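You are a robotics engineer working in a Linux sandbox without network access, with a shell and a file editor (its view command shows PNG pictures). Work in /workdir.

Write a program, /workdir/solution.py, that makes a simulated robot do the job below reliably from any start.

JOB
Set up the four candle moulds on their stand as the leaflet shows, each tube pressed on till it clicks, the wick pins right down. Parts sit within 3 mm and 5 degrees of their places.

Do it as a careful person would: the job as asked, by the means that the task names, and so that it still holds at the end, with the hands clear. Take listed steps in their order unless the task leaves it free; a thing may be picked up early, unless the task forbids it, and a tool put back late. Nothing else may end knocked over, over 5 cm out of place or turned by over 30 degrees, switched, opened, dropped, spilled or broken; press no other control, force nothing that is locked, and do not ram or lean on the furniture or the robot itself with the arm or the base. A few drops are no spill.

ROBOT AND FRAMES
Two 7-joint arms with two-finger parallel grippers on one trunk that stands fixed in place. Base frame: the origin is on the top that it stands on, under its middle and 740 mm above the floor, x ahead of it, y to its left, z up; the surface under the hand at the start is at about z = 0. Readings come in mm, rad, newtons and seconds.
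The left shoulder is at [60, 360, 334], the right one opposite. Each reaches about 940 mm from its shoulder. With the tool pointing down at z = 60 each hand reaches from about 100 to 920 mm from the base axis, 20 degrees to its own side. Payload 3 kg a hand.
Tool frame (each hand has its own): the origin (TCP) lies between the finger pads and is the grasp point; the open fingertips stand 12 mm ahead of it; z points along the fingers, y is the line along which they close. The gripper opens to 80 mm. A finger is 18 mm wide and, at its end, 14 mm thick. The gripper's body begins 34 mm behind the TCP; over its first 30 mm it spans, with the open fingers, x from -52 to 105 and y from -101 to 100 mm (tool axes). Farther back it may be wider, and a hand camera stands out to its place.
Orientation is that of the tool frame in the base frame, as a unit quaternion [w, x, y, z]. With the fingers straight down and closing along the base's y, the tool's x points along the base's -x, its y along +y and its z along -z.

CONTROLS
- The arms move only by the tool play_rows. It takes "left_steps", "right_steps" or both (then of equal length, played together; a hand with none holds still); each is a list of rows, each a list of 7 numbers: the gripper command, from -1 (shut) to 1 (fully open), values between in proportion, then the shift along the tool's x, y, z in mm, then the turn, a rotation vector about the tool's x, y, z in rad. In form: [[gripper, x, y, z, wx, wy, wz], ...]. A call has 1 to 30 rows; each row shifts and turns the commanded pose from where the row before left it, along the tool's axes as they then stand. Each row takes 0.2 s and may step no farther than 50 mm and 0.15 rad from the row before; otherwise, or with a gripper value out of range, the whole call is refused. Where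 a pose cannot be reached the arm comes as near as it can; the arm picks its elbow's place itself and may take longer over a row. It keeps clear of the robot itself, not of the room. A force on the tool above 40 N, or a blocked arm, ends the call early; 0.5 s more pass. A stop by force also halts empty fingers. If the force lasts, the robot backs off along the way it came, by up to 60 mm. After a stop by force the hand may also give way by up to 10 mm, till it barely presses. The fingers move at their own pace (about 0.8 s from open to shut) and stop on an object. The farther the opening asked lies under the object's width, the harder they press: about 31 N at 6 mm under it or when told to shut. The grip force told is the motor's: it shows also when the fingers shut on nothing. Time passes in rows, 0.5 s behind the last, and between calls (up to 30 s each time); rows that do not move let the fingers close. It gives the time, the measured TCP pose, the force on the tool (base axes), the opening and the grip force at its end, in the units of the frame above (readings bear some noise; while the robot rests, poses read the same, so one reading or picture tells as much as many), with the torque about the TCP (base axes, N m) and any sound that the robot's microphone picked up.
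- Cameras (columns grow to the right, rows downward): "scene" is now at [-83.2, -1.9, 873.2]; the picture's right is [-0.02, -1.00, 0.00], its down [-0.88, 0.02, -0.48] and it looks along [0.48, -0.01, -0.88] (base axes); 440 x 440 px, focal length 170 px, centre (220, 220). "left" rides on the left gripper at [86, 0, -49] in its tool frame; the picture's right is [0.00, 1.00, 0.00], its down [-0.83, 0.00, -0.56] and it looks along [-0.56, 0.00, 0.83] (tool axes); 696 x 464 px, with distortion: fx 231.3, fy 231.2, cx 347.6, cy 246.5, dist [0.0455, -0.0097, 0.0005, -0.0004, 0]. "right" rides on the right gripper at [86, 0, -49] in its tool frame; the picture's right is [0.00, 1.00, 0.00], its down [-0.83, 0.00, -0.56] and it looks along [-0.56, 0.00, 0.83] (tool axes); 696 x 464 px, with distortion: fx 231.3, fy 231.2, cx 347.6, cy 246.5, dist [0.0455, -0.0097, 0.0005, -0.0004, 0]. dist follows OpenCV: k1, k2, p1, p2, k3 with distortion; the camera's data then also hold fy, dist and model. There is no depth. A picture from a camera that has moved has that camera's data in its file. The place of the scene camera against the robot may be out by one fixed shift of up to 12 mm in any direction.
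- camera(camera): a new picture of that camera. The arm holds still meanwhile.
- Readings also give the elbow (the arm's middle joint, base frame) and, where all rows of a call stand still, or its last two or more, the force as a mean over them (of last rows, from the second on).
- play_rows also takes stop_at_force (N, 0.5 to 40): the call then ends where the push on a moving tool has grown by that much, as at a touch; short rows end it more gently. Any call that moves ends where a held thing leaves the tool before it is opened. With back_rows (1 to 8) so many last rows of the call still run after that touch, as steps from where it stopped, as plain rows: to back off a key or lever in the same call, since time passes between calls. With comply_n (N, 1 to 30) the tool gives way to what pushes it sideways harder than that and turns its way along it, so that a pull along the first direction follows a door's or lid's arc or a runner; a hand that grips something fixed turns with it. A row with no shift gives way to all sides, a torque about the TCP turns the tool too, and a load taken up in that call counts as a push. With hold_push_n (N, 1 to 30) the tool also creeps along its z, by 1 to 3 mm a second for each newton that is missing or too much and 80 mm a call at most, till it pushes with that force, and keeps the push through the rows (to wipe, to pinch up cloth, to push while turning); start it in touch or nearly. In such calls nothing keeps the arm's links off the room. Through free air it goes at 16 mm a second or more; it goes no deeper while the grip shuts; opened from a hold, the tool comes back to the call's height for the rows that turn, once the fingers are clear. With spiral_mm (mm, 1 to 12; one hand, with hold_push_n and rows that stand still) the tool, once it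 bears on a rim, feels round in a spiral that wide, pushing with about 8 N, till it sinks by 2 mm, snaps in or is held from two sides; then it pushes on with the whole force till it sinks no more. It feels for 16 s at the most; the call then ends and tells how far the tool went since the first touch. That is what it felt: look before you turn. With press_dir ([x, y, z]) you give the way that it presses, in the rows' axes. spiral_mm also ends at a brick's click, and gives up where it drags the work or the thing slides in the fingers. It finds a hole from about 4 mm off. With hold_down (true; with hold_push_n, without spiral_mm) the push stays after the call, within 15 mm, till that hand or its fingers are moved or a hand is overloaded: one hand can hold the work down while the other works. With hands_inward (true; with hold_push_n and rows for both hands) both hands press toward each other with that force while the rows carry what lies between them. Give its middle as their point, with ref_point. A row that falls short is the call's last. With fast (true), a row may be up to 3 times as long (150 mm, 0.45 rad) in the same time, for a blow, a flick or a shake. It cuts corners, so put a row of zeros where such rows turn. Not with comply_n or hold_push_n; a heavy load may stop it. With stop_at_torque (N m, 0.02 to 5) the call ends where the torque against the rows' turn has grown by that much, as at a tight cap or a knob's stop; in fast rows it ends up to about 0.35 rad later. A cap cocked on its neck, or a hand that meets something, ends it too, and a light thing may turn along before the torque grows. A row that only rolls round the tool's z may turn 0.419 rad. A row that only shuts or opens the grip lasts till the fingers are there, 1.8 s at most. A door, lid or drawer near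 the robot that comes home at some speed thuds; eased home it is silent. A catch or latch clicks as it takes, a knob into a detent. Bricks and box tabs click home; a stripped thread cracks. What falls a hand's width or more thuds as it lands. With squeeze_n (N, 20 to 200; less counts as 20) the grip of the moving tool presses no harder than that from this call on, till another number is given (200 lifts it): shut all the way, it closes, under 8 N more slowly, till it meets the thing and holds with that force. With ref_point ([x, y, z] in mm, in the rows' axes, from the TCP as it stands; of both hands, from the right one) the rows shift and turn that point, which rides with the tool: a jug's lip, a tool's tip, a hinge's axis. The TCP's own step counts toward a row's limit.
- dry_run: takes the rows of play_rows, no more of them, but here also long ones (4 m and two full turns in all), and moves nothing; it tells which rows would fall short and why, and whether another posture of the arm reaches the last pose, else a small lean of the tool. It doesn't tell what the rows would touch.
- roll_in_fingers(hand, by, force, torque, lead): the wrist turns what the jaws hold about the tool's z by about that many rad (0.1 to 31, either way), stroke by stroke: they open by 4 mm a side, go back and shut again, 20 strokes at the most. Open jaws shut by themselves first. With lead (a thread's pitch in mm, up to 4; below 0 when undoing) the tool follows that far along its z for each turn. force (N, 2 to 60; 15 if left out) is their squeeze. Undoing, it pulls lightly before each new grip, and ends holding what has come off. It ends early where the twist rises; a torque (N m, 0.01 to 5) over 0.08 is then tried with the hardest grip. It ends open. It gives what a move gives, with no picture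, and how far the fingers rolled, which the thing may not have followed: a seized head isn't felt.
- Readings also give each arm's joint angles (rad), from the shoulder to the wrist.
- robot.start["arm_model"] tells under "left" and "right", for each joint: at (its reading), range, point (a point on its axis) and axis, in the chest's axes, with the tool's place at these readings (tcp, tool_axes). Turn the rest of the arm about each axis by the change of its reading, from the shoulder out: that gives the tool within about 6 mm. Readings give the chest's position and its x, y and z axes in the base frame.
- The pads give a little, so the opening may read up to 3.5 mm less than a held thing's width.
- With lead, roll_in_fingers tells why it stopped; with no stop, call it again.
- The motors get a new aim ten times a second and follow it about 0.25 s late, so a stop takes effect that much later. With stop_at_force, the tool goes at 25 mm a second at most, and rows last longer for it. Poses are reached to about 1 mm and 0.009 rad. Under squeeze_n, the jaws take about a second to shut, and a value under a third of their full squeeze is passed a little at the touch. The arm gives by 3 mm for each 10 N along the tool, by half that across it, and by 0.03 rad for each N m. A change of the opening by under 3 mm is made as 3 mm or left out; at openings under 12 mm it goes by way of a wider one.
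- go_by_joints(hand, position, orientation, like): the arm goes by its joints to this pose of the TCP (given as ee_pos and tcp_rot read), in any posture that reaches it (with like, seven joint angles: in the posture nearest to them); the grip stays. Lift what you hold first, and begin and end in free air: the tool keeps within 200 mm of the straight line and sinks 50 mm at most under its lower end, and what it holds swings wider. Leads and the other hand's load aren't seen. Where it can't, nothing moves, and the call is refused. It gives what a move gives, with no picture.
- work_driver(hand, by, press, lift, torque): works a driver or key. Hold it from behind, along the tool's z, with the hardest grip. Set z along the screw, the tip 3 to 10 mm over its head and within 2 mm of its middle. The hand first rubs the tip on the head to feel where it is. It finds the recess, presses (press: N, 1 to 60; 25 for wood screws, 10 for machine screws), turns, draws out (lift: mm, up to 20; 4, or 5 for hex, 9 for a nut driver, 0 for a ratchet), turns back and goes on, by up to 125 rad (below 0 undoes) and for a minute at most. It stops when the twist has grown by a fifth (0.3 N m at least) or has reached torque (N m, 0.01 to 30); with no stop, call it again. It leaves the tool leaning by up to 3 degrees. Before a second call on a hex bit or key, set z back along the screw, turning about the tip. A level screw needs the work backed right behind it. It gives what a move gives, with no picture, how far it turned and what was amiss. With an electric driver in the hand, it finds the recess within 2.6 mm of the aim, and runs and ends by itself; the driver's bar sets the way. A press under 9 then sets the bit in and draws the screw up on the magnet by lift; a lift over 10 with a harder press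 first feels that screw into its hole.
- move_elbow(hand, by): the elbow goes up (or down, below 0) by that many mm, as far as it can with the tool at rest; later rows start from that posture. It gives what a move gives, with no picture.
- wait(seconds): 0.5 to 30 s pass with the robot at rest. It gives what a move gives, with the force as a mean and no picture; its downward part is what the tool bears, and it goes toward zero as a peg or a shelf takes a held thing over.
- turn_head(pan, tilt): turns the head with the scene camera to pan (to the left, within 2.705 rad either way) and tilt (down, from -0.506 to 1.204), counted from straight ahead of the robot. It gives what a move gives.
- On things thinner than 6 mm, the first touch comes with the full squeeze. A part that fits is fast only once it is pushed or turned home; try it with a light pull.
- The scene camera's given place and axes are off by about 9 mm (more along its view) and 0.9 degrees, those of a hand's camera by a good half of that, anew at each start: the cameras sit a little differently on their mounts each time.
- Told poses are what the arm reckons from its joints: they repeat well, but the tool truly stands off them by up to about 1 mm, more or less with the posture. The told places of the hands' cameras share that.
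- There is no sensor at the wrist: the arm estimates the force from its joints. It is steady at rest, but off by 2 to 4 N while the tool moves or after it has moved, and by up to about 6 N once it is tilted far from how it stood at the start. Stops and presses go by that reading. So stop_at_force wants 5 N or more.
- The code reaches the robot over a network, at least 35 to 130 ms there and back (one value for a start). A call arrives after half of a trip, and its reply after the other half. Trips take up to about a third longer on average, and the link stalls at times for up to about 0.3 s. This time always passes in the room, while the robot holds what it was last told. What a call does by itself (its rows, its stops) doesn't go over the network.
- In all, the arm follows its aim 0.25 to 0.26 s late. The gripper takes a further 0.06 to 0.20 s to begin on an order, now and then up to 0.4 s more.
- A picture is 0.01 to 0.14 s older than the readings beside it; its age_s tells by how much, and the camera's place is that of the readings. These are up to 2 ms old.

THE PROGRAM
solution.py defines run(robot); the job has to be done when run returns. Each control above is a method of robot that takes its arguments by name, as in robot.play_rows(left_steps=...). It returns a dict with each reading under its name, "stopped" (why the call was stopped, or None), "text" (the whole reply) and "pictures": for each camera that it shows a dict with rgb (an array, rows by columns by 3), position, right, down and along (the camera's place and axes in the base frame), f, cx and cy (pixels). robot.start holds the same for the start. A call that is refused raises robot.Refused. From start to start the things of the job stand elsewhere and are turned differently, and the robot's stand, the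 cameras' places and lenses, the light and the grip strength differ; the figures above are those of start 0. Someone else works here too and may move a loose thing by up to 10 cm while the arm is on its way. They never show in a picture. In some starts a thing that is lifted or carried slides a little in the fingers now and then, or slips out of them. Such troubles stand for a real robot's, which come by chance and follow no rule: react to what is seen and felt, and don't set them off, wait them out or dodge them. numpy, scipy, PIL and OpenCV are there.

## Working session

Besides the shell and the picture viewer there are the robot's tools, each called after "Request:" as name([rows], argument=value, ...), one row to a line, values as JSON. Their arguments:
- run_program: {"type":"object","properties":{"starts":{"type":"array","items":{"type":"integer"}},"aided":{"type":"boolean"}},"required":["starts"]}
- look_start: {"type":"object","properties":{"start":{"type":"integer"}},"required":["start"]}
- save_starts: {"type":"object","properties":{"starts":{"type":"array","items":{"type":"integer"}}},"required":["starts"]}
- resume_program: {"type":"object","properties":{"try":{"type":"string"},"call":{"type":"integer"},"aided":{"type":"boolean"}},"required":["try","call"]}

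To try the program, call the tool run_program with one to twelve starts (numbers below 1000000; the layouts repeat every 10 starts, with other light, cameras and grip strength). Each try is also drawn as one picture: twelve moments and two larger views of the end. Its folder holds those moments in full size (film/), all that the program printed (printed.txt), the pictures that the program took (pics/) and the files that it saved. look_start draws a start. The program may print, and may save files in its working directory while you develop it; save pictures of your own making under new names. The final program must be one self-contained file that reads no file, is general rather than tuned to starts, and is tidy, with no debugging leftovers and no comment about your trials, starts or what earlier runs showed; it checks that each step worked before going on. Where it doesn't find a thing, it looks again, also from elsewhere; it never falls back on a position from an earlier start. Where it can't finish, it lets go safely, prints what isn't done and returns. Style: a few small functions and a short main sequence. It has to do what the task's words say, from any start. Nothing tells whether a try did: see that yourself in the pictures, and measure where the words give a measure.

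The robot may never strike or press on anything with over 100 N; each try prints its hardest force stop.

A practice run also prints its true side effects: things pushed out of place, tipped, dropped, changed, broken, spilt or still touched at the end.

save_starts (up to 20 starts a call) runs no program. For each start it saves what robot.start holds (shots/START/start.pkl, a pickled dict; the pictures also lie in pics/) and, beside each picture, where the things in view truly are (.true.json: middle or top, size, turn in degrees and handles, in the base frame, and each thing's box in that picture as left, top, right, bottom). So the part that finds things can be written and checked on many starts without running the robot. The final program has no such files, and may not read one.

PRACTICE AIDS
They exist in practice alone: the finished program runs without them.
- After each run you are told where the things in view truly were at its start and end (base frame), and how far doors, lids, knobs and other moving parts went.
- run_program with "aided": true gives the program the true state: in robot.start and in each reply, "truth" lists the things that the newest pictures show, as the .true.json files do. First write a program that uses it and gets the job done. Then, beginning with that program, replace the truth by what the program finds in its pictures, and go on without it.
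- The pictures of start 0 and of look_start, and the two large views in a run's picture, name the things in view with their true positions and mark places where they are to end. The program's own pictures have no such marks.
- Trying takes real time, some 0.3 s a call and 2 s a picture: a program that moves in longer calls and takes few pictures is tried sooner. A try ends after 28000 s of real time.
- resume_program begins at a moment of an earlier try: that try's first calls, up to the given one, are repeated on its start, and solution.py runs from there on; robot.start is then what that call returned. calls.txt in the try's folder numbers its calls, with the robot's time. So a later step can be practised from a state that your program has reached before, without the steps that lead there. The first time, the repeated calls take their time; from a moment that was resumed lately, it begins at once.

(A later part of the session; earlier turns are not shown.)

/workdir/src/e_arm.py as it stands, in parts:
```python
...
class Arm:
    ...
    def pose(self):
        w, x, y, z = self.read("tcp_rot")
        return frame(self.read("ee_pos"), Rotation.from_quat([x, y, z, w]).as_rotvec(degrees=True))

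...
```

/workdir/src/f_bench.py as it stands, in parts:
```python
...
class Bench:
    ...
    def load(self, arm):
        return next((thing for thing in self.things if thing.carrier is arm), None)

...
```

```bash
cd /workdir; cat dev/off.py dev/see.py; ls runs/014_start1 | tr '\n' ' '; grep -n "GO FAILED\|DRY" runs/014_start*/log.txt | cut -c1-420
```

```text
import glob, pickle, time, sys
from PIL import Image
import os
exec(''.join(open(f).read() for f in sorted(glob.glob('/workdir/src/*.py'))))
np.set_printoptions(precision=2, suppress=True, linewidth=170)
def load(f, mount=None):
    d = pickle.load(open(f, 'rb'))
    p = Picture(d, d.get('mount', np.eye(4)) if mount is None else mount); p.d = d; p.name = f.split('/')[-1]
    for c in fingers(d['width']): p.hide(moved(d['tool'], c))
    return p
def truth_of(pics):
    out = {}
    for p in pics:
        for t in p.d['truth'] or []: out[t['name'].replace('candle mould ', '')] = t
    return out
def terr(pose, t, sym=180):
    return np.r_[pose[:2, 3] - t['centre'][:2], (yaw_of(pose) - t['yaw'] + sym / 2) % sym - sym / 2]
def show(p, L, box=None, sc=3, mask=True):
    im = (cv2.cvtColor(p.lab, cv2.COLOR_Lab2RGB) * 255).clip(0, 255).astype(np.uint8)
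    if mask: im[p.clear == 0] //= 2
    uv = np.concatenate([p.project(moved(M, E[p.facing(E, M), :3])) for E, M in L] + [np.zeros((0, 2))])
    if box is None:
        ok = uv[(uv > 0).all(1) & (uv < (696, 464)).all(1)]
        if not len(ok): ok = np.array([[340, 230.]])
        lo = np.clip(ok.min(0) - 14, 0, [680, 450]).astype(int); hi = np.clip(ok.max(0) + 14, lo + 10, [696, 464]).astype(int); box = (*lo, *hi)
    im = cv2.resize(im[box[1]:box[3], box[0]:box[2]], None, fx=sc, fy=sc, interpolation=cv2.INTER_CUBIC)
    for u in uv:
        q = (u - box[:2] + .5) * sc - .5
        if abs(q).max() < 1e4: cv2.circle(im, (int(round(q[0])), int(round(q[1]))), 1 if sc > 1.5 else 0, (0, 255, 255), -1)
    return im[::-1, ::-1]
def sheet(ims, f, W=1800):
    x = y = h = 0; pos = []
    for i in ims:
        if x + i.shape[1] > W and x > 0: x = 0; y += h + 2; h = 0
        pos.append((x, y)); x += i.shape[1] + 2; h = max(h, i.shape[0])
    S = Image.new('RGB', (max(p[0] + i.shape[1] for p, i in zip(pos, ims)), y + h))
    for i, p in zip(ims, pos): S.paste(Image.fromarray(np.ascontiguousarray(i)), p)
    S.save(f)
STARTS = (0, 1, 2, 3, 4, 5, 6, 7, 8, 9, 11, 16)
# see.py run  n:name[:m] ...   overlay of the thing as stored at snapshot m (default n+1; carried things follow the tool)
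exec(open('/workdir/dev/off.py').read())
class Rb: start = {}
TH = {t.name: t for t in Bench(Rb).things}
run = sys.argv[1]; ims = []
fits = []
if os.path.exists(f'runs/{run}/fits.pkl'):
    f = open(f'runs/{run}/fits.pkl', 'rb')
    try:
        while 1: fits.append(pickle.load(f))
    except EOFError: pass
for a in sys.argv[2:]:
    n, name, *sc = a.split(':'); n = int(n); p = load(glob.glob(f'runs/{run}/p{n:03d}_*.pkl')[0])
    L = [(E, M) for k, nm, E, M in fits if k == n and name in nm] if name != '-' else []
    if not L and name != '-':
        nx = glob.glob(f'runs/{run}/p{n+1:03d}_*.pkl'); d = pickle.load(open(nx[0], 'rb')) if nx else p.d
        L = [(TH[k].edges, M) for k, M in d['poses'].items() if name in k and M is not None]
    im = show(p, L, box=(0, 0, 696, 464) if name == '-' else None, sc=float(sc[0]) if sc else 1 if name == '-' else 4).copy()
    cv2.putText(im, a, (3, 14), 0, .5, (255, 255, 0), 1); ims.append(im)
sheet(ims, 'v/m.png')
calls.txt film film.png fits.pkl log.txt p000_left_survey.pkl p001_left_survey.pkl p002_left_survey.pkl p003_left_survey.pkl p004_left_survey.pkl p005_right_survey.pkl p006_right_survey.pkl p007_right_survey.pkl p008_right_survey.pkl p009_right_survey.pkl p010_left_take.pkl p011_left_take.pkl p012_left_aim.pkl p013_left_aim.pkl p014_left_carry_out.pkl p015_right_take.pkl p016_right_take.pkl p017_right_aim.pkl p018_right_aim.pkl p019_right_carry_out.pkl p020_left_take.pkl p021_left_take.pkl p022_left_aim.pkl p023_left_aim.pkl p024_left_carry_out.pkl p025_right_take.pkl p026_right_take.pkl p027_right_set_down.pkl p028_left_take.pkl p029_left_take.pkl p030_left_aim.pkl p031_left_aim.pkl p032_left_carry_out.pkl p033_right_take.pkl p034_right_take.pkl p035_right_aim.pkl p036_right_aim.pkl p037_right_carry_out.pkl p038_left_take.pkl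 p039_left_take.pkl p040_left_aim.pkl p041_left_aim.pkl p042_left_carry_out.pkl p043_right_take.pkl p044_right_take.pkl p045_right_aim.pkl pics printed.txt solution.py state_120.py state_142.py state_193.py state_258.py state_320.py state_43.py state_68.py state_93.py runs/014_start1/log.txt:50: 169.4 #118  DRY right hand would fall short: row 8 (row 8: the arm would meet the other arm; short by 11.0 mm and 0.017 rad; another posture of the arm reaches the last pose)
runs/014_start1/log.txt:51: 169.4 #119  DRY right hand would fall short: row 11, 12, 13, 14, 15 (row 11: the arm would meet the robot's body; short by 39.0 mm and 0.0 rad; another posture of the arm reaches the last pose)
runs/014_start1/log.txt:78: 243.8 #168  DRY left hand would fall short: row 8, 9, 10, 11 (row 8: the arm would meet the other arm; short by 41.0 mm and 0.105 rad; another posture of the arm reaches the last pose)
runs/014_start1/log.txt:79: 243.8 #169  DRY left hand would fall short: row 8, 9, 10 (row 8: the arm would meet the other arm; short by 41.0 mm and 0.087 rad; another posture of the arm reaches the last pose)
runs/014_start1/log.txt:80: 243.8 #170  DRY left hand would fall short: row 8, 9, 10, 11, 12, 13, 14, 15, 16 (row 8: the arm would meet the other arm; short by 70.0 mm and 0.192 rad; another posture of the arm reaches the last pose)
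runs/014_start1/log.txt:81: 243.8 #171  DRY left hand would fall short: row 8, 9, 10, 16, 17 (row 8: the arm would meet the other arm; short by 41.0 mm and 0.087 rad; another posture of the arm reaches the last pose)
runs/014_start1/log.txt:82: 243.8 #172  DRY left hand would fall short: row 8, 9, 10, 11, 15, 16, 17 (row 8: the arm would meet the other arm; short by 41.0 mm and 0.105 rad; another posture of the arm reaches the last pose)
runs/014_start1/log.txt:83: 243.8 #173  DRY left hand would fall short: row 8, 9, 10, 11, 12, 13, 14, 15, 16 (row 8: the arm would meet the other arm; short by 66.0 mm and 0.157 rad; another posture of the arm reaches the last pose)
runs/014_start1/log.txt:84: 243.8 #174  DRY left hand would fall short: row 8, 9, 10, 11, 12, 13, 14, 15, 16, 17 (row 8: the arm would meet the other arm; short by 35.0 mm and 0.07 rad; another posture of the arm reaches the last pose)
runs/014_start1/log.txt:85: 243.8 #175  DRY left hand would fall short: row 8, 9, 10, 11, 12, 13, 14, 15, 16 (row 8: the arm would meet the other arm; short by 48.0 mm and 0.087 rad; another posture of the arm reaches the last pose)
runs/014_start1/log.txt:86: 243.8 #176  DRY left hand would fall short: row 8, 9, 10, 16, 17 (row 8: the arm would meet the other arm; short by 41.0 mm and 0.087 rad; another posture of the arm reaches the last pose)
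runs/014_start1/log.txt:87: 243.8 #177  DRY left hand would fall short: row 8, 9, 10, 11, 15, 16, 17 (row 8: the arm would meet the other arm; short by 41.0 mm and 0.105 rad; another posture of the arm reaches the last pose)
runs/014_start1/log.txt:88: 243.8 #178  DRY left hand would fall short: row 8, 9, 10, 11, 12, 13, 14, 15, 16, 17 (row 8: the arm would meet the other arm; short by 35.0 mm and 0.07 rad; another posture of the arm reaches the last pose)
runs/014_start1/log.txt:89: 243.8 #179  DRY left hand would fall short: row 8, 9, 10, 11, 12, 13, 14, 15, 16, 17 (row 8: the arm would meet the other arm; short by 35.0 mm and 0.07 rad; another posture of the arm reaches the last pose)
runs/014_start1/log.txt:90: 243.8 #180  DRY left hand would fall short: row 8, 9, 10, 11, 12, 13, 14, 15, 16, 17 (row 8: the arm would meet the other arm; short by 70.0 mm and 0.192 rad; another posture of the arm reaches the last pose)
runs/014_start1/log.txt:91: 243.8 #181  DRY left hand would fall short: row 8, 9, 10, 11, 12, 13, 14, 15, 16 (row 8: the arm would meet the other arm; short by 66.0 mm and 0.157 rad; another posture of the arm reaches the last pose)
runs/014_start1/log.txt:92: 243.8 #182  DRY left hand would fall short: row 8, 9, 10, 11, 12, 13, 14, 15, 16 (row 8: the arm would meet the other arm; short by 48.0 mm and 0.087 rad; another posture of the arm reaches the last pose)
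runs/014_start1/log.txt:93: 243.8 #183  DRY left hand would fall short: row 8, 9, 10, 11, 12, 13, 14, 15, 16, 17 (row 8: the arm would meet the other arm; short by 48.0 mm and 0.087 rad; another posture of the arm reaches the last pose)
runs/014_start1/log.txt:94: 243.8 #184  DRY left hand would fall short: row 8, 9, 10, 11, 12, 13, 14, 15, 16 (row 8: the arm would meet the other arm; short by 38.0 mm and 0.017 rad; another posture of the arm reaches the last pose)
runs/014_start1/log.txt:95: 243.8 #185  DRY left hand would fall short: row 8, 9, 10, 11, 12, 13, 14, 15, 16, 17 (row 8: the arm would meet the other arm; short by 70.0 mm and 0.192 rad; another posture of the arm reaches the last pose)
runs/014_start1/log.txt:96: 243.8 #186  DRY left hand would fall short: row 8, 9, 10, 11, 12, 13, 14, 15, 16 (row 8: the arm would meet the other arm; short by 38.0 mm and 0.017 rad; another posture of the arm reaches the last pose)
runs/014_start1/log.txt:97: 243.8 #187  DRY left hand would fall short: row 8, 9, 10, 11, 12, 13, 14, 15, 16, 17 (row 8: the arm would meet the other arm; short by 66.0 mm and 0.157 rad; another posture of the arm reaches the last pose)
runs/014_start1/log.txt:98: 243.8 #188  DRY left hand would fall short: row 8, 9, 10, 11, 12, 13, 14, 15, 16, 17 (row 8: the arm would meet the other arm; short by 48.0 mm and 0.087 rad; another posture of the arm reaches the last pose)
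runs/014_start1/log.txt:99: 243.8 #189  DRY left hand would fall short: row 8, 9, 10, 11 (row 8: the arm would meet the other arm; short by 44.0 mm and 0.105 rad; another posture of the arm reaches the last pose)
runs/014_start1/log.txt:100: 243.8 #190  DRY left hand would fall short: row 8, 9, 10, 11, 12, 13, 14, 15, 16, 17 (row 8: the arm would meet the other arm; short by 70.0 mm and 0.192 rad; another posture of the arm reaches the last pose)
runs/014_start1/log.txt:101: 243.8 #191  DRY left hand would fall short: row 8, 9, 10, 11 (row 8: the arm would meet the other arm; short by 41.0 mm and 0.105 rad; another posture of the arm reaches the last pose)
runs/014_start1/log.txt:102: 243.8 #192  DRY left hand would fall short: row 8, 9, 10, 11, 12, 13, 14, 15, 16 (row 8: the arm would meet the other arm; short by 38.0 mm and 0.017 rad; another posture of the arm reaches the last pose)
runs/014_start1/log.txt:134: 292.0 #233  DRY left hand would fall short: row 10, 12 (row 10: the arm would meet the robot's body; short by 9.0 mm and 0.0 rad; another posture of the arm reaches the last pose)
runs/014_start1/log.txt:135: 292.0 #234  DRY left hand would fall short: row 10, 12 (row 10: the arm would meet the robot's body; short by 9.0 mm and 0.0 rad; another posture of the arm reaches the last pose)
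runs/014_start1/log.txt:136: 292.0 #235  DRY left hand would fall short: row 11, 12 (row 11: the arm would meet the other arm; short by 43.0 mm and 0.0 rad; another posture of the arm reaches the last pose)
runs/014_start1/log.txt:137: 292.0 #236  DRY left hand would fall short: row 11 (row 11: the arm would meet the robot's body; short by 21.0 mm and 0.0 rad; another posture of the arm reaches the last pose)
runs/014_start1/log.txt:138: 292.0 #237  DRY left hand would fall short: row 10, 12 (row 10: the arm would meet the robot's body; short by 9.0 mm and 0.0 rad; another posture of the arm reaches the last pose)
runs/014_start1/log.txt:139: 292.0 #238  DRY left hand would fall short: row 11 (row 11: the arm would meet the robot's body; short by 22.0 mm and 0.0 rad; another posture of the arm reaches the last pose)
runs/014_start1/log.txt:140: 292.0 #239  DRY left hand would fall short: row 10, 12 (row 10: the arm would meet the robot's body; short by 9.0 mm and 0.0 rad; another posture of the arm reaches the last pose)
runs/014_start1/log.txt:141: 292.0 #240  DRY left hand would fall short: row 11, 12 (row 11: the arm would meet the other arm; short by 43.0 mm and 0.0 rad; another posture of the arm reaches the last pose)
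runs/014_start1/log.txt:142: 292.0 #241  DRY left hand would fall short: row 11 (row 11: the arm would meet the robot's body; short by 22.0 mm and 0.0 rad; another posture of the arm reaches the last pose)
runs/014_start1/log.txt:143: 292.0 #242  DRY left hand would fall short: row 11 (row 11: the arm would meet the robot's body; short by 21.0 mm and 0.0 rad; another posture of the arm reaches the last pose)
runs/014_start1/log.txt:144: 292.0 #243  DRY left hand would fall short: row 11 (row 11: the arm would meet the robot's body; short by 39.0 mm and 0.0 rad; another posture of the arm reaches the last pose)
runs/014_start1/log.txt:145: 292.0 #244  DRY left hand would fall short: row 11 (row 11: the arm would meet the robot's body; short by 39.0 mm and 0.0 rad; another posture of the arm reaches the last pose)
runs/014_start1/log.txt:146: 292.0 #245  DRY left hand would fall short: row 11, 12 (row 11: the arm would meet the other arm; short by 43.0 mm and 0.0 rad; another posture of the arm reaches the last pose)
runs/014_start1/log.txt:147: 292.0 #246  DRY left hand would fall short: row 10, 12 (row 10: the arm would meet the robot's body; short by 9.0 mm and 0.0 rad; another posture of the arm reaches the last pose)
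runs/014_start1/log.txt:148: 292.0 #247  DRY left hand would fall short: row 10, 12 (row 10: the arm would meet the robot's body; short by 9.0 mm and 0.0 rad; another posture of the arm reaches the last pose)
runs/014_start1/log.txt:149: 292.0 #248  DRY left hand would fall short: row 10, 12 (row 10: the arm would meet the robot's body; short by 9.0 mm and 0.0 rad; another posture of the arm reaches the last pose)
runs/014_start1/log.txt:150: 292.0 #249  DRY left hand would fall short: row 11 (row 11: the arm would meet the robot's body; short by 22.0 mm and 0.0 rad; another posture of the arm reaches the last pose)
runs/014_start1/log.txt:151: 292.0 #250  DRY left hand would fall short: row 10, 12 (row 10: the arm would meet the robot's body; short by 21.0 mm and 0.0 rad; another posture of the arm reaches the last pose)
runs/014_start1/log.txt:152: 292.0 #251  DRY left hand would fall short: row 11 (row 11: the arm would meet the robot's body; short by 21.0 mm and 0.0 rad; another posture of the arm reaches the last pose)
runs/014_start1/log.txt:153: 292.0 #252  DRY left hand would fall short: row 10, 12 (row 10: the arm would meet the robot's body; short by 9.0 mm and 0.0 rad; another posture of the arm reaches the last pose)
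runs/014_start1/log.txt:154: 292.0 #253  DRY left hand would fall short: row 11, 12 (row 11: the arm would meet the other arm; short by 43.0 mm and 0.0 rad; another posture of the arm reaches the last pose)
runs/014_start1/log.txt:155: 292.0 #254  DRY left hand would fall short: row 11 (row 11: the arm would meet the robot's body; short by 39.0 mm and 0.0 rad; another posture of the arm reaches the last pose)
runs/014_start1/log.txt:156: 292.0 #255  DRY left hand would fall short: row 8, 11, 12, 13, 16 (row 8: the arm would meet the robot's body; short by 8.0 mm and 0.0 rad; another posture of the arm reaches the last pose)
< truncated lines 110-147 >
..., 11, 12, 13, 14, 15, 16 (row 8: the arm would meet the other arm; short by 16.0 mm and 0.035 rad; another posture of the arm reaches the last pose)
runs/014_start2/log.txt:87: 231.6 #173  DRY left hand would fall short: row 8, 9, 10, 11, 12, 13, 14, 15, 16 (row 8: the arm would meet the other arm; short by 15.0 mm and 0.035 rad; another posture of the arm reaches the last pose)
runs/014_start2/log.txt:88: 231.6 #174  DRY left hand would fall short: row 8, 9, 10, 11, 12, 13, 14, 15, 16 (row 8: the arm would meet the other arm; short by 15.0 mm and 0.035 rad; another posture of the arm reaches the last pose)
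runs/014_start2/log.txt:89: 231.6 #175  DRY left hand would fall short: row 8 (row 8: the arm would meet the other arm; short by 7.0 mm and 0.0 rad; another posture of the arm reaches the last pose)
runs/014_start2/log.txt:90: 231.6 #176  DRY left hand would fall short: row 8, 9, 10, 11, 12, 13, 14, 15, 16 (row 8: the arm would meet the other arm; short by 17.0 mm and 0.052 rad; another posture of the arm reaches the last pose)
runs/014_start2/log.txt:91: 231.6 #177  DRY left hand would fall short: row 8, 9, 10, 11, 12, 13, 14, 15, 16 (row 8: the arm would meet the other arm; short by 16.0 mm and 0.035 rad; another posture of the arm reaches the last pose)
runs/014_start2/log.txt:92: 231.6 #178  DRY left hand would fall short: row 8, 9, 10, 11, 12, 13, 14, 15, 16 (row 8: the arm would meet the other arm; short by 17.0 mm and 0.052 rad; another posture of the arm reaches the last pose)
runs/014_start2/log.txt:93: 231.6 #179  DRY left hand would fall short: row 8, 9, 10, 11, 12, 13, 14, 15, 16 (row 8: the arm would meet the other arm; short by 16.0 mm and 0.035 rad; another posture of the arm reaches the last pose)
runs/014_start2/log.txt:94: 231.6 #180  DRY left hand would fall short: row 8, 9, 10, 11, 12, 13, 14, 15, 16 (row 8: the arm would meet the other arm; short by 15.0 mm and 0.035 rad; another posture of the arm reaches the last pose)
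runs/014_start2/log.txt:95: 231.6 #181  DRY left hand would fall short: row 8, 9, 10, 11, 12, 13, 14, 15, 16 (row 8: the arm would meet the other arm; short by 17.0 mm and 0.052 rad; another posture of the arm reaches the last pose)
runs/014_start2/log.txt:96: 231.6 #182  DRY left hand would fall short: row 8 (row 8: the arm would meet the other arm; short by 15.0 mm and 0.0 rad; another posture of the arm reaches the last pose)
runs/014_start2/log.txt:97: 231.6 #183  DRY left hand would fall short: row 8 (row 8: the arm would meet the other arm; short by 15.0 mm and 0.0 rad; another posture of the arm reaches the last pose)
runs/014_start2/log.txt:98: 231.6 #184  DRY left hand would fall short: row 8 (row 8: the arm would meet the other arm; short by 27.0 mm and 0.0 rad; another posture of the arm reaches the last pose)
runs/014_start2/log.txt:99: 231.6 #185  DRY left hand would fall short: row 8 (row 8: the arm would meet the other arm; short by 27.0 mm and 0.0 rad; another posture of the arm reaches the last pose)
runs/014_start2/log.txt:100: 231.6 #186  DRY left hand would fall short: row 8 (row 8: the arm would meet the other arm; short by 15.0 mm and 0.0 rad; another posture of the arm reaches the last pose)
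runs/014_start2/log.txt:131: 276.4 #226  DRY left hand would fall short: row 8 (row 8: the arm would meet the other arm; short by 8.0 mm and 0.0 rad; another posture of the arm reaches the last pose)
runs/014_start2/log.txt:132: 276.4 #227  DRY left hand would fall short: row 8 (row 8: the arm would meet the other arm; short by 8.0 mm and 0.0 rad; another posture of the arm reaches the last pose)
runs/014_start2/log.txt:133: 276.4 #228  DRY left hand would fall short: row 8, 9, 10, 11, 12, 13, 14, 15, 16 (row 8: the arm would meet the other arm; short by 21.0 mm and 0.052 rad; another posture of the arm reaches the last pose)
runs/014_start2/log.txt:134: 276.4 #229  DRY left hand would fall short: row 8, 9, 10, 11, 12, 13, 14, 15, 16 (row 8: the arm would meet the other arm; short by 20.0 mm and 0.052 rad; another posture of the arm reaches the last pose)
runs/014_start2/log.txt:135: 276.4 #230  DRY left hand would fall short: row 8 (row 8: the arm would meet the other arm; short by 8.0 mm and 0.0 rad; another posture of the arm reaches the last pose)
runs/014_start2/log.txt:136: 276.4 #231  DRY left hand would fall short: row 8, 9, 10, 11, 12, 13, 14, 15, 16 (row 8: the arm would meet the other arm; short by 21.0 mm and 0.052 rad; another posture of the arm reaches the last pose)
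runs/014_start2/log.txt:137: 276.4 #232  DRY left hand would fall short: row 8, 9, 10, 11, 12, 13, 14, 15, 16 (row 8: the arm would meet the other arm; short by 21.0 mm and 0.07 rad; another posture of the arm reaches the last pose)
runs/014_start2/log.txt:138: 276.4 #233  DRY left hand would fall short: row 8 (row 8: the arm would meet the other arm; short by 8.0 mm and 0.0 rad; another posture of the arm reaches the last pose)
runs/014_start2/log.txt:139: 276.4 #234  DRY left hand would fall short: row 8, 9, 10, 11, 12, 13, 14, 15, 16 (row 8: the arm would meet the other arm; short by 21.0 mm and 0.052 rad; another posture of the arm reaches the last pose)
runs/014_start2/log.txt:140: 276.4 #235  DRY left hand would fall short: row 8, 9, 10, 11, 12, 13, 14, 15, 16 (row 8: the arm would meet the other arm; short by 21.0 mm and 0.052 rad; another posture of the arm reaches the last pose)
runs/014_start2/log.txt:141: 276.4 #236  DRY left hand would fall short: row 8, 9, 10, 11, 12, 13, 14, 15, 16 (row 8: the arm would meet the other arm; short by 21.0 mm and 0.052 rad; another posture of the arm reaches the last pose)
runs/014_start2/log.txt:142: 276.4 #237  DRY left hand would fall short: row 8, 9, 10, 11, 12, 13, 14, 15, 16 (row 8: the arm would meet the other arm; short by 21.0 mm and 0.052 rad; another posture of the arm reaches the last pose)
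runs/014_start2/log.txt:143: 276.4 #238  DRY left hand would fall short: row 8, 9, 10, 11, 12, 13, 14, 15, 16 (row 8: the arm would meet the other arm; short by 20.0 mm and 0.052 rad; another posture of the arm reaches the last pose)
runs/014_start2/log.txt:144: 276.4 #239  DRY left hand would fall short: row 8, 9, 10, 11, 12, 13, 14, 15, 16 (row 8: the arm would meet the other arm; short by 21.0 mm and 0.052 rad; another posture of the arm reaches the last pose)
runs/014_start2/log.txt:145: 276.4 #240  DRY left hand would fall short: row 8, 9, 10, 11, 12, 13, 14, 15, 16 (row 8: the arm would meet the other arm; short by 20.0 mm and 0.052 rad; another posture of the arm reaches the last pose)
runs/014_start2/log.txt:146: 276.4 #241  DRY left hand would fall short: row 8, 9, 10, 11, 12, 13, 14, 15, 16 (row 8: the arm would meet the other arm; short by 21.0 mm and 0.07 rad; another posture of the arm reaches the last pose)
runs/014_start2/log.txt:147: 276.4 #242  DRY left hand would fall short: row 8, 9, 10, 11, 12, 13, 14, 15, 16 (row 8: the arm would meet the other arm; short by 21.0 mm and 0.052 rad; another posture of the arm reaches the last pose)
runs/014_start2/log.txt:148: 276.4 #243  DRY left hand would fall short: row 8, 9, 10, 11, 12, 13, 14, 15, 16 (row 8: the arm would meet the other arm; short by 21.0 mm and 0.07 rad; another posture of the arm reaches the last pose)
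runs/014_start2/log.txt:149: 276.4 #244  DRY left hand would fall short: row 8, 9, 10, 11, 12, 13, 14, 15, 16 (row 8: the arm would meet the other arm; short by 20.0 mm and 0.052 rad; another posture of the arm reaches the last pose)
runs/014_start2/log.txt:150: 276.4 #245  DRY left hand would fall short: row 8, 9, 10, 11, 12, 13, 14, 15, 16 (row 8: the arm would meet the other arm; short by 21.0 mm and 0.07 rad; another posture of the arm reaches the last pose)
runs/014_start2/log.txt:151: 276.4 #246  DRY left hand would fall short: row 8, 16 (row 8: the arm would meet the other arm; short by 28.0 mm and 0.0 rad; another posture of the arm reaches the last pose)
runs/014_start2/log.txt:152: 276.4 #247  DRY left hand would fall short: row 8, 16 (row 8: the arm would meet the other arm; short by 28.0 mm and 0.0 rad; another posture of the arm reaches the last pose)
runs/014_start2/log.txt:153: 276.4 #248  DRY left hand would fall short: row 8 (row 8: the arm would meet the other arm; short by 16.0 mm and 0.0 rad; another posture of the arm reaches the last pose)
runs/014_start2/log.txt:154: 276.4 #249  DRY left hand would fall short: row 8 (row 8: the arm would meet the other arm; short by 16.0 mm and 0.0 rad; another posture of the arm reaches the last pose)
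runs/014_start2/log.txt:155: 276.4 #250  DRY left hand would fall short: row 8, 16 (row 8: the arm would meet the other arm; short by 28.0 mm and 0.0 rad; another posture of the arm reaches the last pose)
runs/014_start2/log.txt:189: 323.2 #291    GO FAILED left [ 206.5 -248.8  229. ]@-9.7 [-4.6 13.  -0.2 -0.7  0.1  2.9] [0.654, 0.45, 0.7, 1.845, -0.152, 1.033, 1.178] [-0.6, -0.7, -1.3] ['left hand out of reach, approached as far as the arm can: row 10 (row 10: the arm would meet the other arm; short by 13.0 mm and 0.07 rad)']
runs/014_start2/log.txt:195: 325.9 #294    GO FAILED left [ 213.5 -237.2  260. ]@-13.1 [-4.9  0.  28.  -0.   0.   0. ] [0.653, 0.449, 0.702, 1.84, -0.15, 1.04, 1.171] [-0.9, 0.1, -2.4] ['left hand out of reach, approached as far as the arm can: row 1 (row 1: the arm would meet the other arm; short by 29.0 mm and 0.0 rad)']
runs/014_start4/log.txt:50: 162.8 #115  DRY right hand would fall short: row 11, 12, 13, 14, 15, 16, 17, 18, 19, 20 (row 11: the arm would meet the robot's body; short by 11.0 mm and 0.0 rad; another posture of the arm reaches the last pose)
runs/014_start4/log.txt:51: 162.8 #116  DRY right hand would fall short: row 11, 12, 13, 14, 15, 16, 17 (row 11: the arm would meet the robot's body; short by 11.0 mm and 0.0 rad; another posture of the arm reaches the last pose)
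runs/014_start4/log.txt:52: 162.8 #117  DRY right hand would fall short: row 11, 12, 13, 14 (row 11: the arm would meet the robot's body; short by 11.0 mm and 0.0 rad; another posture of the arm reaches the last pose)
runs/014_start4/log.txt:53: 162.8 #118  DRY right hand would fall short: row 11, 12, 13, 14, 15, 16, 17, 18, 19, 20 (row 11: the arm would meet the robot's body; short by 11.0 mm and 0.0 rad; another posture of the arm reaches the last pose)
runs/014_start4/log.txt:54: 162.8 #119  DRY right hand would fall short: row 11, 12, 13, 14, 15, 16, 17 (row 11: the arm would meet the robot's body; short by 11.0 mm and 0.0 rad; another posture of the arm reaches the last pose)
runs/014_start4/log.txt:55: 162.8 #120  DRY right hand would fall short: row 11, 12, 13, 14 (row 11: the arm would meet the robot's body; short by 11.0 mm and 0.0 rad; another posture of the arm reaches the last pose)
runs/014_start4/log.txt:56: 162.8 #121  DRY right hand would fall short: row 11, 12, 13, 14, 15, 16, 17, 18 (row 11: the arm would meet the robot's body; short by 11.0 mm and 0.0 rad; another posture of the arm reaches the last pose)
runs/014_start4/log.txt:57: 162.8 #122  DRY right hand would fall short: row 11, 12, 13 (row 11: the arm would meet the robot's body; short by 11.0 mm and 0.0 rad; another posture of the arm reaches the last pose)
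runs/014_start4/log.txt:58: 162.8 #123  DRY right hand would fall short: row 11, 12, 13, 14, 15, 16, 17, 18, 19, 20, 21, 22, 23, 24 (row 11: the arm would meet the robot's body; short by 11.0 mm and 0.0 rad; another posture of the arm reaches the last pose)
runs/014_start4/log.txt:59: 162.8 #124  DRY right hand would fall short: row 11, 12, 13, 14, 15, 16, 17, 18 (row 11: the arm would meet the robot's body; short by 11.0 mm and 0.0 rad; another posture of the arm reaches the last pose)
runs/014_start4/log.txt:96: 278.3 #193  DRY left hand would fall short: row 12 (row 12: the arm would meet the robot's body; short by 22.0 mm and 0.0 rad; another posture of the arm reaches the last pose)
runs/014_start4/log.txt:105: 356.0 #242  DRY left hand would fall short: row 12 (row 12: the arm would meet the robot's body; short by 24.0 mm and 0.0 rad; another posture of the arm reaches the last pose)
runs/014_start4/log.txt:114: 433.5 #291  DRY left hand would fall short: row 12 (row 12: the arm would meet the robot's body; short by 26.0 mm and 0.0 rad; another posture of the arm reaches the last pose)
runs/014_start4/log.txt:123: 510.0 #340  DRY left hand would fall short: row 12 (row 12: the arm would meet the robot's body; short by 22.0 mm and 0.0 rad; another posture of the arm reaches the last pose)
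runs/014_start4/log.txt:132: 586.9 #389  DRY left hand would fall short: row 12 (row 12: the arm would meet the robot's body; short by 21.0 mm and 0.0 rad; another posture of the arm reaches the last pose)
runs/014_start4/log.txt:141: 662.2 #438  DRY left hand would fall short: row 12 (row 12: the arm would meet the robot's body; short by 21.0 mm and 0.0 rad; another posture of the arm reaches the last pose)
runs/014_start4/log.txt:150: 739.2 #487  DRY left hand would fall short: row 12 (row 12: the arm would meet the robot's body; short by 21.0 mm and 0.0 rad; another posture of the arm reaches the last pose)
runs/014_start4/log.txt:159: 816.8 #536  DRY left hand would fall short: row 12 (row 12: the arm would meet the robot's body; short by 24.0 mm and 0.0 rad; another posture of the arm reaches the last pose)
runs/014_start4/log.txt:168: 894.2 #585  DRY left hand would fall short: row 12 (row 12: the arm would meet the robot's body; short by 21.0 mm and 0.0 rad; another posture of the arm reaches the last pose)
runs/014_start4/log.txt:177: 970.6 #634  DRY left hand would fall short: row 12 (row 12: the arm would meet the robot's body; short by 22.0 mm and 0.0 rad; another posture of the arm reaches the last pose)
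runs/014_start4/log.txt:186:1048.1 #683  DRY left hand would fall short: row 12 (row 12: the arm would meet the robot's body; short by 22.0 mm and 0.0 rad; another posture of the arm reaches the last pose)
runs/014_start4/log.txt:195:1124.5 #732  DRY left hand would fall short: row 12 (row 12: the arm would meet the robot's body; short by 16.0 mm and 0.0 rad; another posture of the arm reaches the last pose)
runs/014_start4/log.txt:204:1203.7 #781  DRY left hand would fall short: row 12 (row 12: the arm would meet the robot's body; short by 26.0 mm and 0.0 rad; another posture of the arm reaches the last pose)
runs/014_start4/log.txt:213:1281.6 #830  DRY left hand would fall short: row 12 (row 12: the arm would meet the robot's body; short by 24.0 mm and 0.0 rad; another posture of the arm reaches the last pose)
runs/014_start4/log.txt:222:1358.3 #879  DRY left hand would fall short: row 12 (row 12: the arm would meet the robot's body; short by 22.0 mm and 0.0 rad; another posture of the arm reaches the last pose)
```

View /workdir/runs/014_start2/film.png

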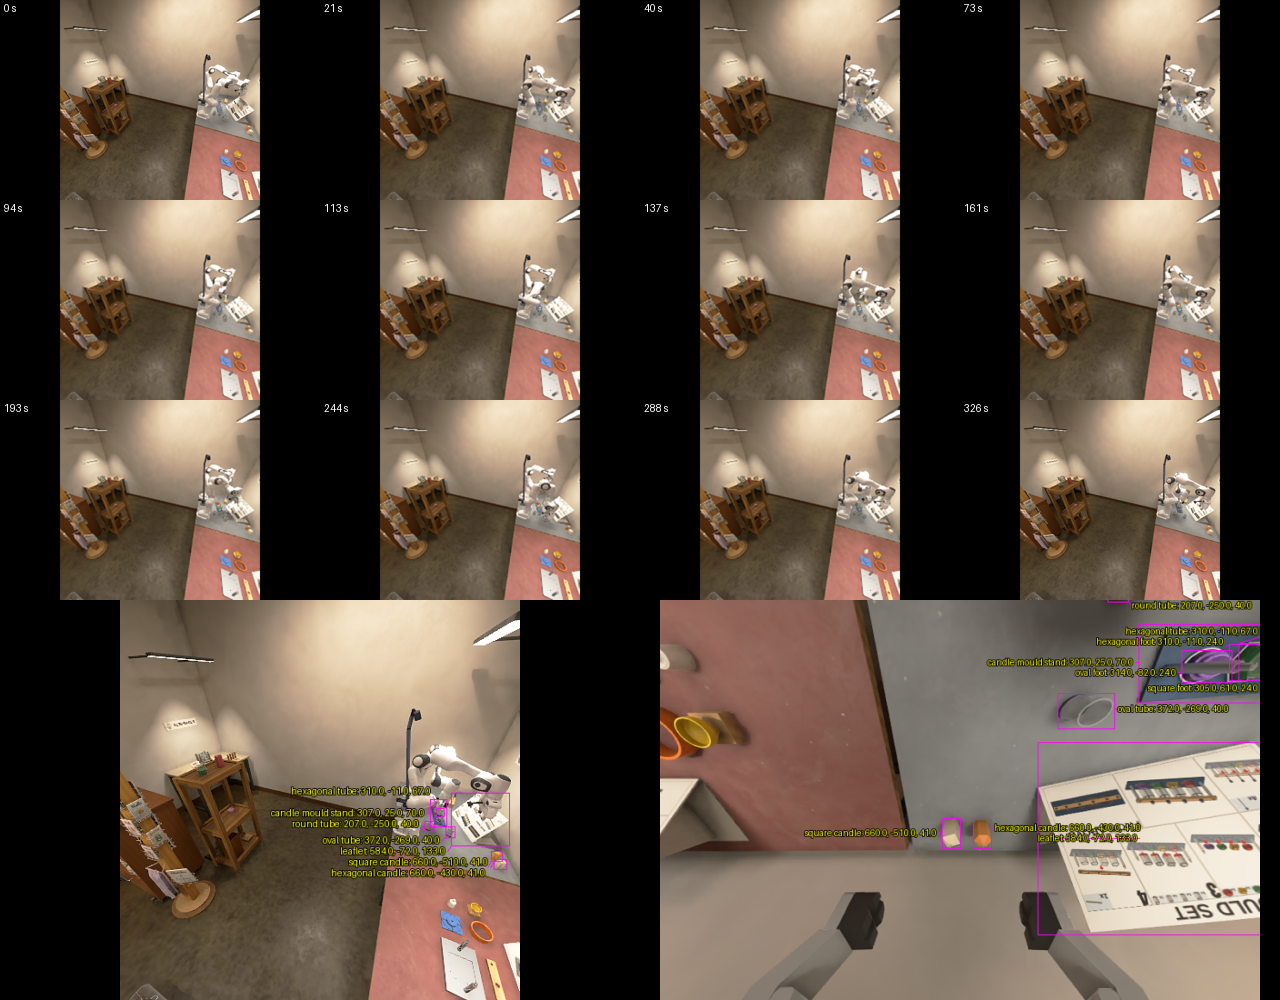

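```bash
cd /workdir; cat dev/t6.py; python - <<'E'
import pickle, numpy as np
L = pickle.load(open('dev/layouts.pkl','rb'))
def yaw_of(pose): return np.degrees(np.arctan2(-pose[0, 1], pose[1, 1]))
for k,v in L.items():
    if k>9: continue
    print(k, ' '.join(f"{n.split()[0][:3]}{n.split()[-1][0]}({p[0,3]:.0f},{p[1,3]:.0f}{','+format(yaw_of(p),'.0f') if n in ('stand','wick bar','pin block') else ''})" for n,p in v.items() if p is not None and 'pin' != n.split()[-1]))
E
```

```text
exec(open('/workdir/dev/off.py').read())
class Rb: start = {}
B = pickle.load(open('dev/layouts.pkl', 'rb'))
def desc(w):
    G = w.grasp; g = between(downward(), level(yaw=-yaw_of(G.tool)) @ G.tool)
    return f'{G.part.name[:3]}{G.part.kind[0]} {G.arm.hand[0]} {w.cost:.0f} l{-g[4]:.0f}' + (f' s{G.tool[0,3]:.0f}' if G.part.kind == 'bar' else '') + (f' ASIDE y{yaw_of(G.tool):.0f} {w.goal[:2,3]} {yaw_of(w.goal):.0f}' if w.aside else '')
def best(b, part, coming=()):
    W = options(b, part, coming)
    for w in W[:25]:
        G = w.grasp
        if b.height(G.arm, w.start @ G.tool, w.goal @ G.tool, part, inv(G.tool)) < 450 and b.height(G.arm, G.arm.rest, w.start @ G.tool) < 450: return w
for s in map(int, sys.argv[1:]):
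    b = Bench(Rb); t0 = time.time()
    for t in b.things[:-4]: t.put(B[s][t.name])
    out = []
    for part in b.feet + [None] + [b.bar]:
        if part is None:
            w = best(b, b.bar, b.tubes)
            if w and w.aside: out.append(desc(w)); b.bar.put(w.goal)
            for t in b.tubes: t.put(b.stand.pose @ t.seat, b.stand)
            continue
        for _ in range(3):
            w = best(b, part); out.append(desc(w) if w else f'**{part.name} none**')
            if not w or not w.aside: break
            part.put(w.goal)
        part.put(b.stand.pose @ part.seat, b.stand)
    print(s, ' | '.join(out), round(time.time() - t0))
0 stas(321,34,-88) leal(553,-101) pinb(531,313,58) wicb(203,129,85) rouf(466,178) squf(296,292) hexf(344,366) ovaf(412,369) rout(191,-282) squt(364,-338) hext(226,-177) ovat(245,-287)
1 stas(301,39,-98) leal(588,22) pinb(472,349,93) wicb(179,91,94) rouf(363,272) squf(256,264) hexf(351,385) ovaf(254,398) rout(146,-243) squt(452,-276) hext(276,-227) ovat(364,-220)
2 stas(307,25,-87) leal(585,-68) pinb(462,300,77) wicb(154,41,86) rouf(351,265) squf(228,274) hexf(347,365) ovaf(241,362) rout(207,-249) squt(368,-353) hext(296,-221) ovat(372,-268)
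3 stas(295,4,-84) leal(578,-10) pinb(494,319,125) wicb(168,-21,100) rouf(367,262) squf(230,234) hexf(367,383) ovaf(266,343) rout(227,-276) squt(350,-346) hext(310,-253) ovat(380,-249)
4 stas(291,49,-92) leal(622,-33) pinb(518,347,80) wicb(185,11,94) rouf(376,286) squf(151,247) hexf(422,365) ovaf(189,341) rout(170,-292) squt(438,-239) hext(259,-184) ovat(444,-153)
5 stas(266,39,-94) leal(576,-90) pinb(437,318,77) wicb(142,56,83) rouf(313,288) squf(224,287) hexf(316,397) ovaf(216,406) rout(296,-308) squt(409,-277) hext(186,-210) ovat(336,-207)
6 stas(256,1,-99) leal(575,-119) pinb(430,330,115) wicb(133,-50,85) rouf(301,253) squf(223,277) hexf(318,346) ovaf(145,244) rout(185,-296) squt(418,-338) hext(232,-252) ovat(405,-217)
7 stas(332,21,-94) leal(567,-88) pinb(453,259,89) wicb(214,127,92) rouf(374,268) squf(299,264) hexf(370,354) ovaf(251,395) rout(229,-329) squt(351,-300) hext(204,-243) ovat(331,-207)
8 stas(294,51,-92) leal(574,-19) pinb(480,358,125) wicb(170,39,103) rouf(363,297) squf(282,328) hexf(371,417) ovaf(197,368) rout(236,-307) squt(347,-300) hext(195,-190) ovat(305,-176)
9 stas(323,18,-80) leal(578,-135) pinb(510,304,85) wicb(158,-22,81) rouf(466,174) squf(173,229) hexf(381,302) ovaf(286,253) rout(238,-351) squt(350,-313) hext(249,-222) ovat(416,-215)
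```

```bash
cd /workdir; grep -v DRY runs/014_start4/log.txt | sed -n '/carry_out.*round tube/,$p' | cut -c1-200 | head -8; ls runs/014_start4/*take.pkl | sed -n '9,16p' | tr '\n' ' '; grep -v DRY runs/014_start4/log.txt | sed -n '/carry_out.*wick bar/,/round tube/p' | cut -c1-200 | head
```

```text
 278.3 #194  carry_out  <round tube left cost 34 lean 30 shift 0 askew -0 [ 170.2 -292.4   73.9]@-154.1 -> [298.  155.8 100.1]@133.2>
 279.7 #195    grip left 62.22 => 62.00
 288.6 #198    fit36 locate round tube [-0.7  0.6  0.   0.   0.  -0. ] agree 0.94 [ 170.4 -293.3    0. ]@145.9 ([170.0, -292.0, 40.0], -113.0, 0, 0.0)
 290.8 #200   RAISED in take NotDone('the round tube was not seen')
 290.8 #200  recover 
 292.1 #201   grip left 72.00 => 72.00
 293.1 #202   grip right 49.60 => 49.60
 293.1 #202   survey 
runs/014_start4/p028_left_take.pkl runs/014_start4/p029_left_take.pkl runs/014_start4/p033_right_take.pkl runs/014_start4/p034_right_take.pkl runs/014_start4/p036_left_take.pkl runs/014_start4/p037_left_take.pkl runs/014_start4/p048_left_take.pkl runs/014_start4/p049_left_take.pkl  246.4 #171  carry_out  <wick bar right cost 61 lean -0 shift 80 askew -0 [179.9  90.7  15. ]@94.1 -> [160. 160.  15.]@90.0 ASIDE>
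 247.8 #172    grip right 40.00 => 40.00
 253.9 #175    fit33 locate wick bar [-0.2  0.1  0.   0.   0.  -0.1] agree 0.62 [185.5  10.8   0. ]@94.0 ([186.0, 11.0, 7.0], -86.0, 0, 0.0)
 255.7 #177    fit34 locate wick bar [0.  0.4 0.  0.  0.  0.1] agree 0.85 [185.1  10.7   0. ]@94.1 ([186.0, 11.0, 7.0], -86.0, 0, 0.0)
 260.6 #180    grip right 0 => 25.60
 261.8 #181   take => True
 263.7 #184   fit35 weigh_up wick bar [ 2.9 -0.1 -0.5  0.   0.3  0.4] agree 0.85 [160.4  83.2  28. ]@90.4 ([161.0, 80.0, 36.0], -90.0, 0, 28.0)
 266.7 #186    ~ [160.3, 157.2, 14.5] [-0.9, 0.7, 1.3] 25.6 stopped in row 5 (right hand): touch
 266.7 #186   lower => -1.39
 267.7 #187   grip right 40.00 => 39.60
```

```bash
cd /workdir; python dev/see.py 014_start4 "37:-" "37:round tube:3"; python dev/see.py 014_start1 "45:-" "45:stand:2" && cp v/m.png v/m1.png;  python dev/see.py 014_start4 "37:-" "37:round tube:3"; python -c "
from PIL import Image
a,b=Image.open('v/m.png'),Image.open('v/m1.png'); S=Image.new('RGB',(max(a.width,b.width),a.height+b.height)); S.paste(a,(0,0)); S.paste(b,(0,a.height)); S.save('v/m.png'); print(S.size)"
```

```text
(1136, 1170)
```

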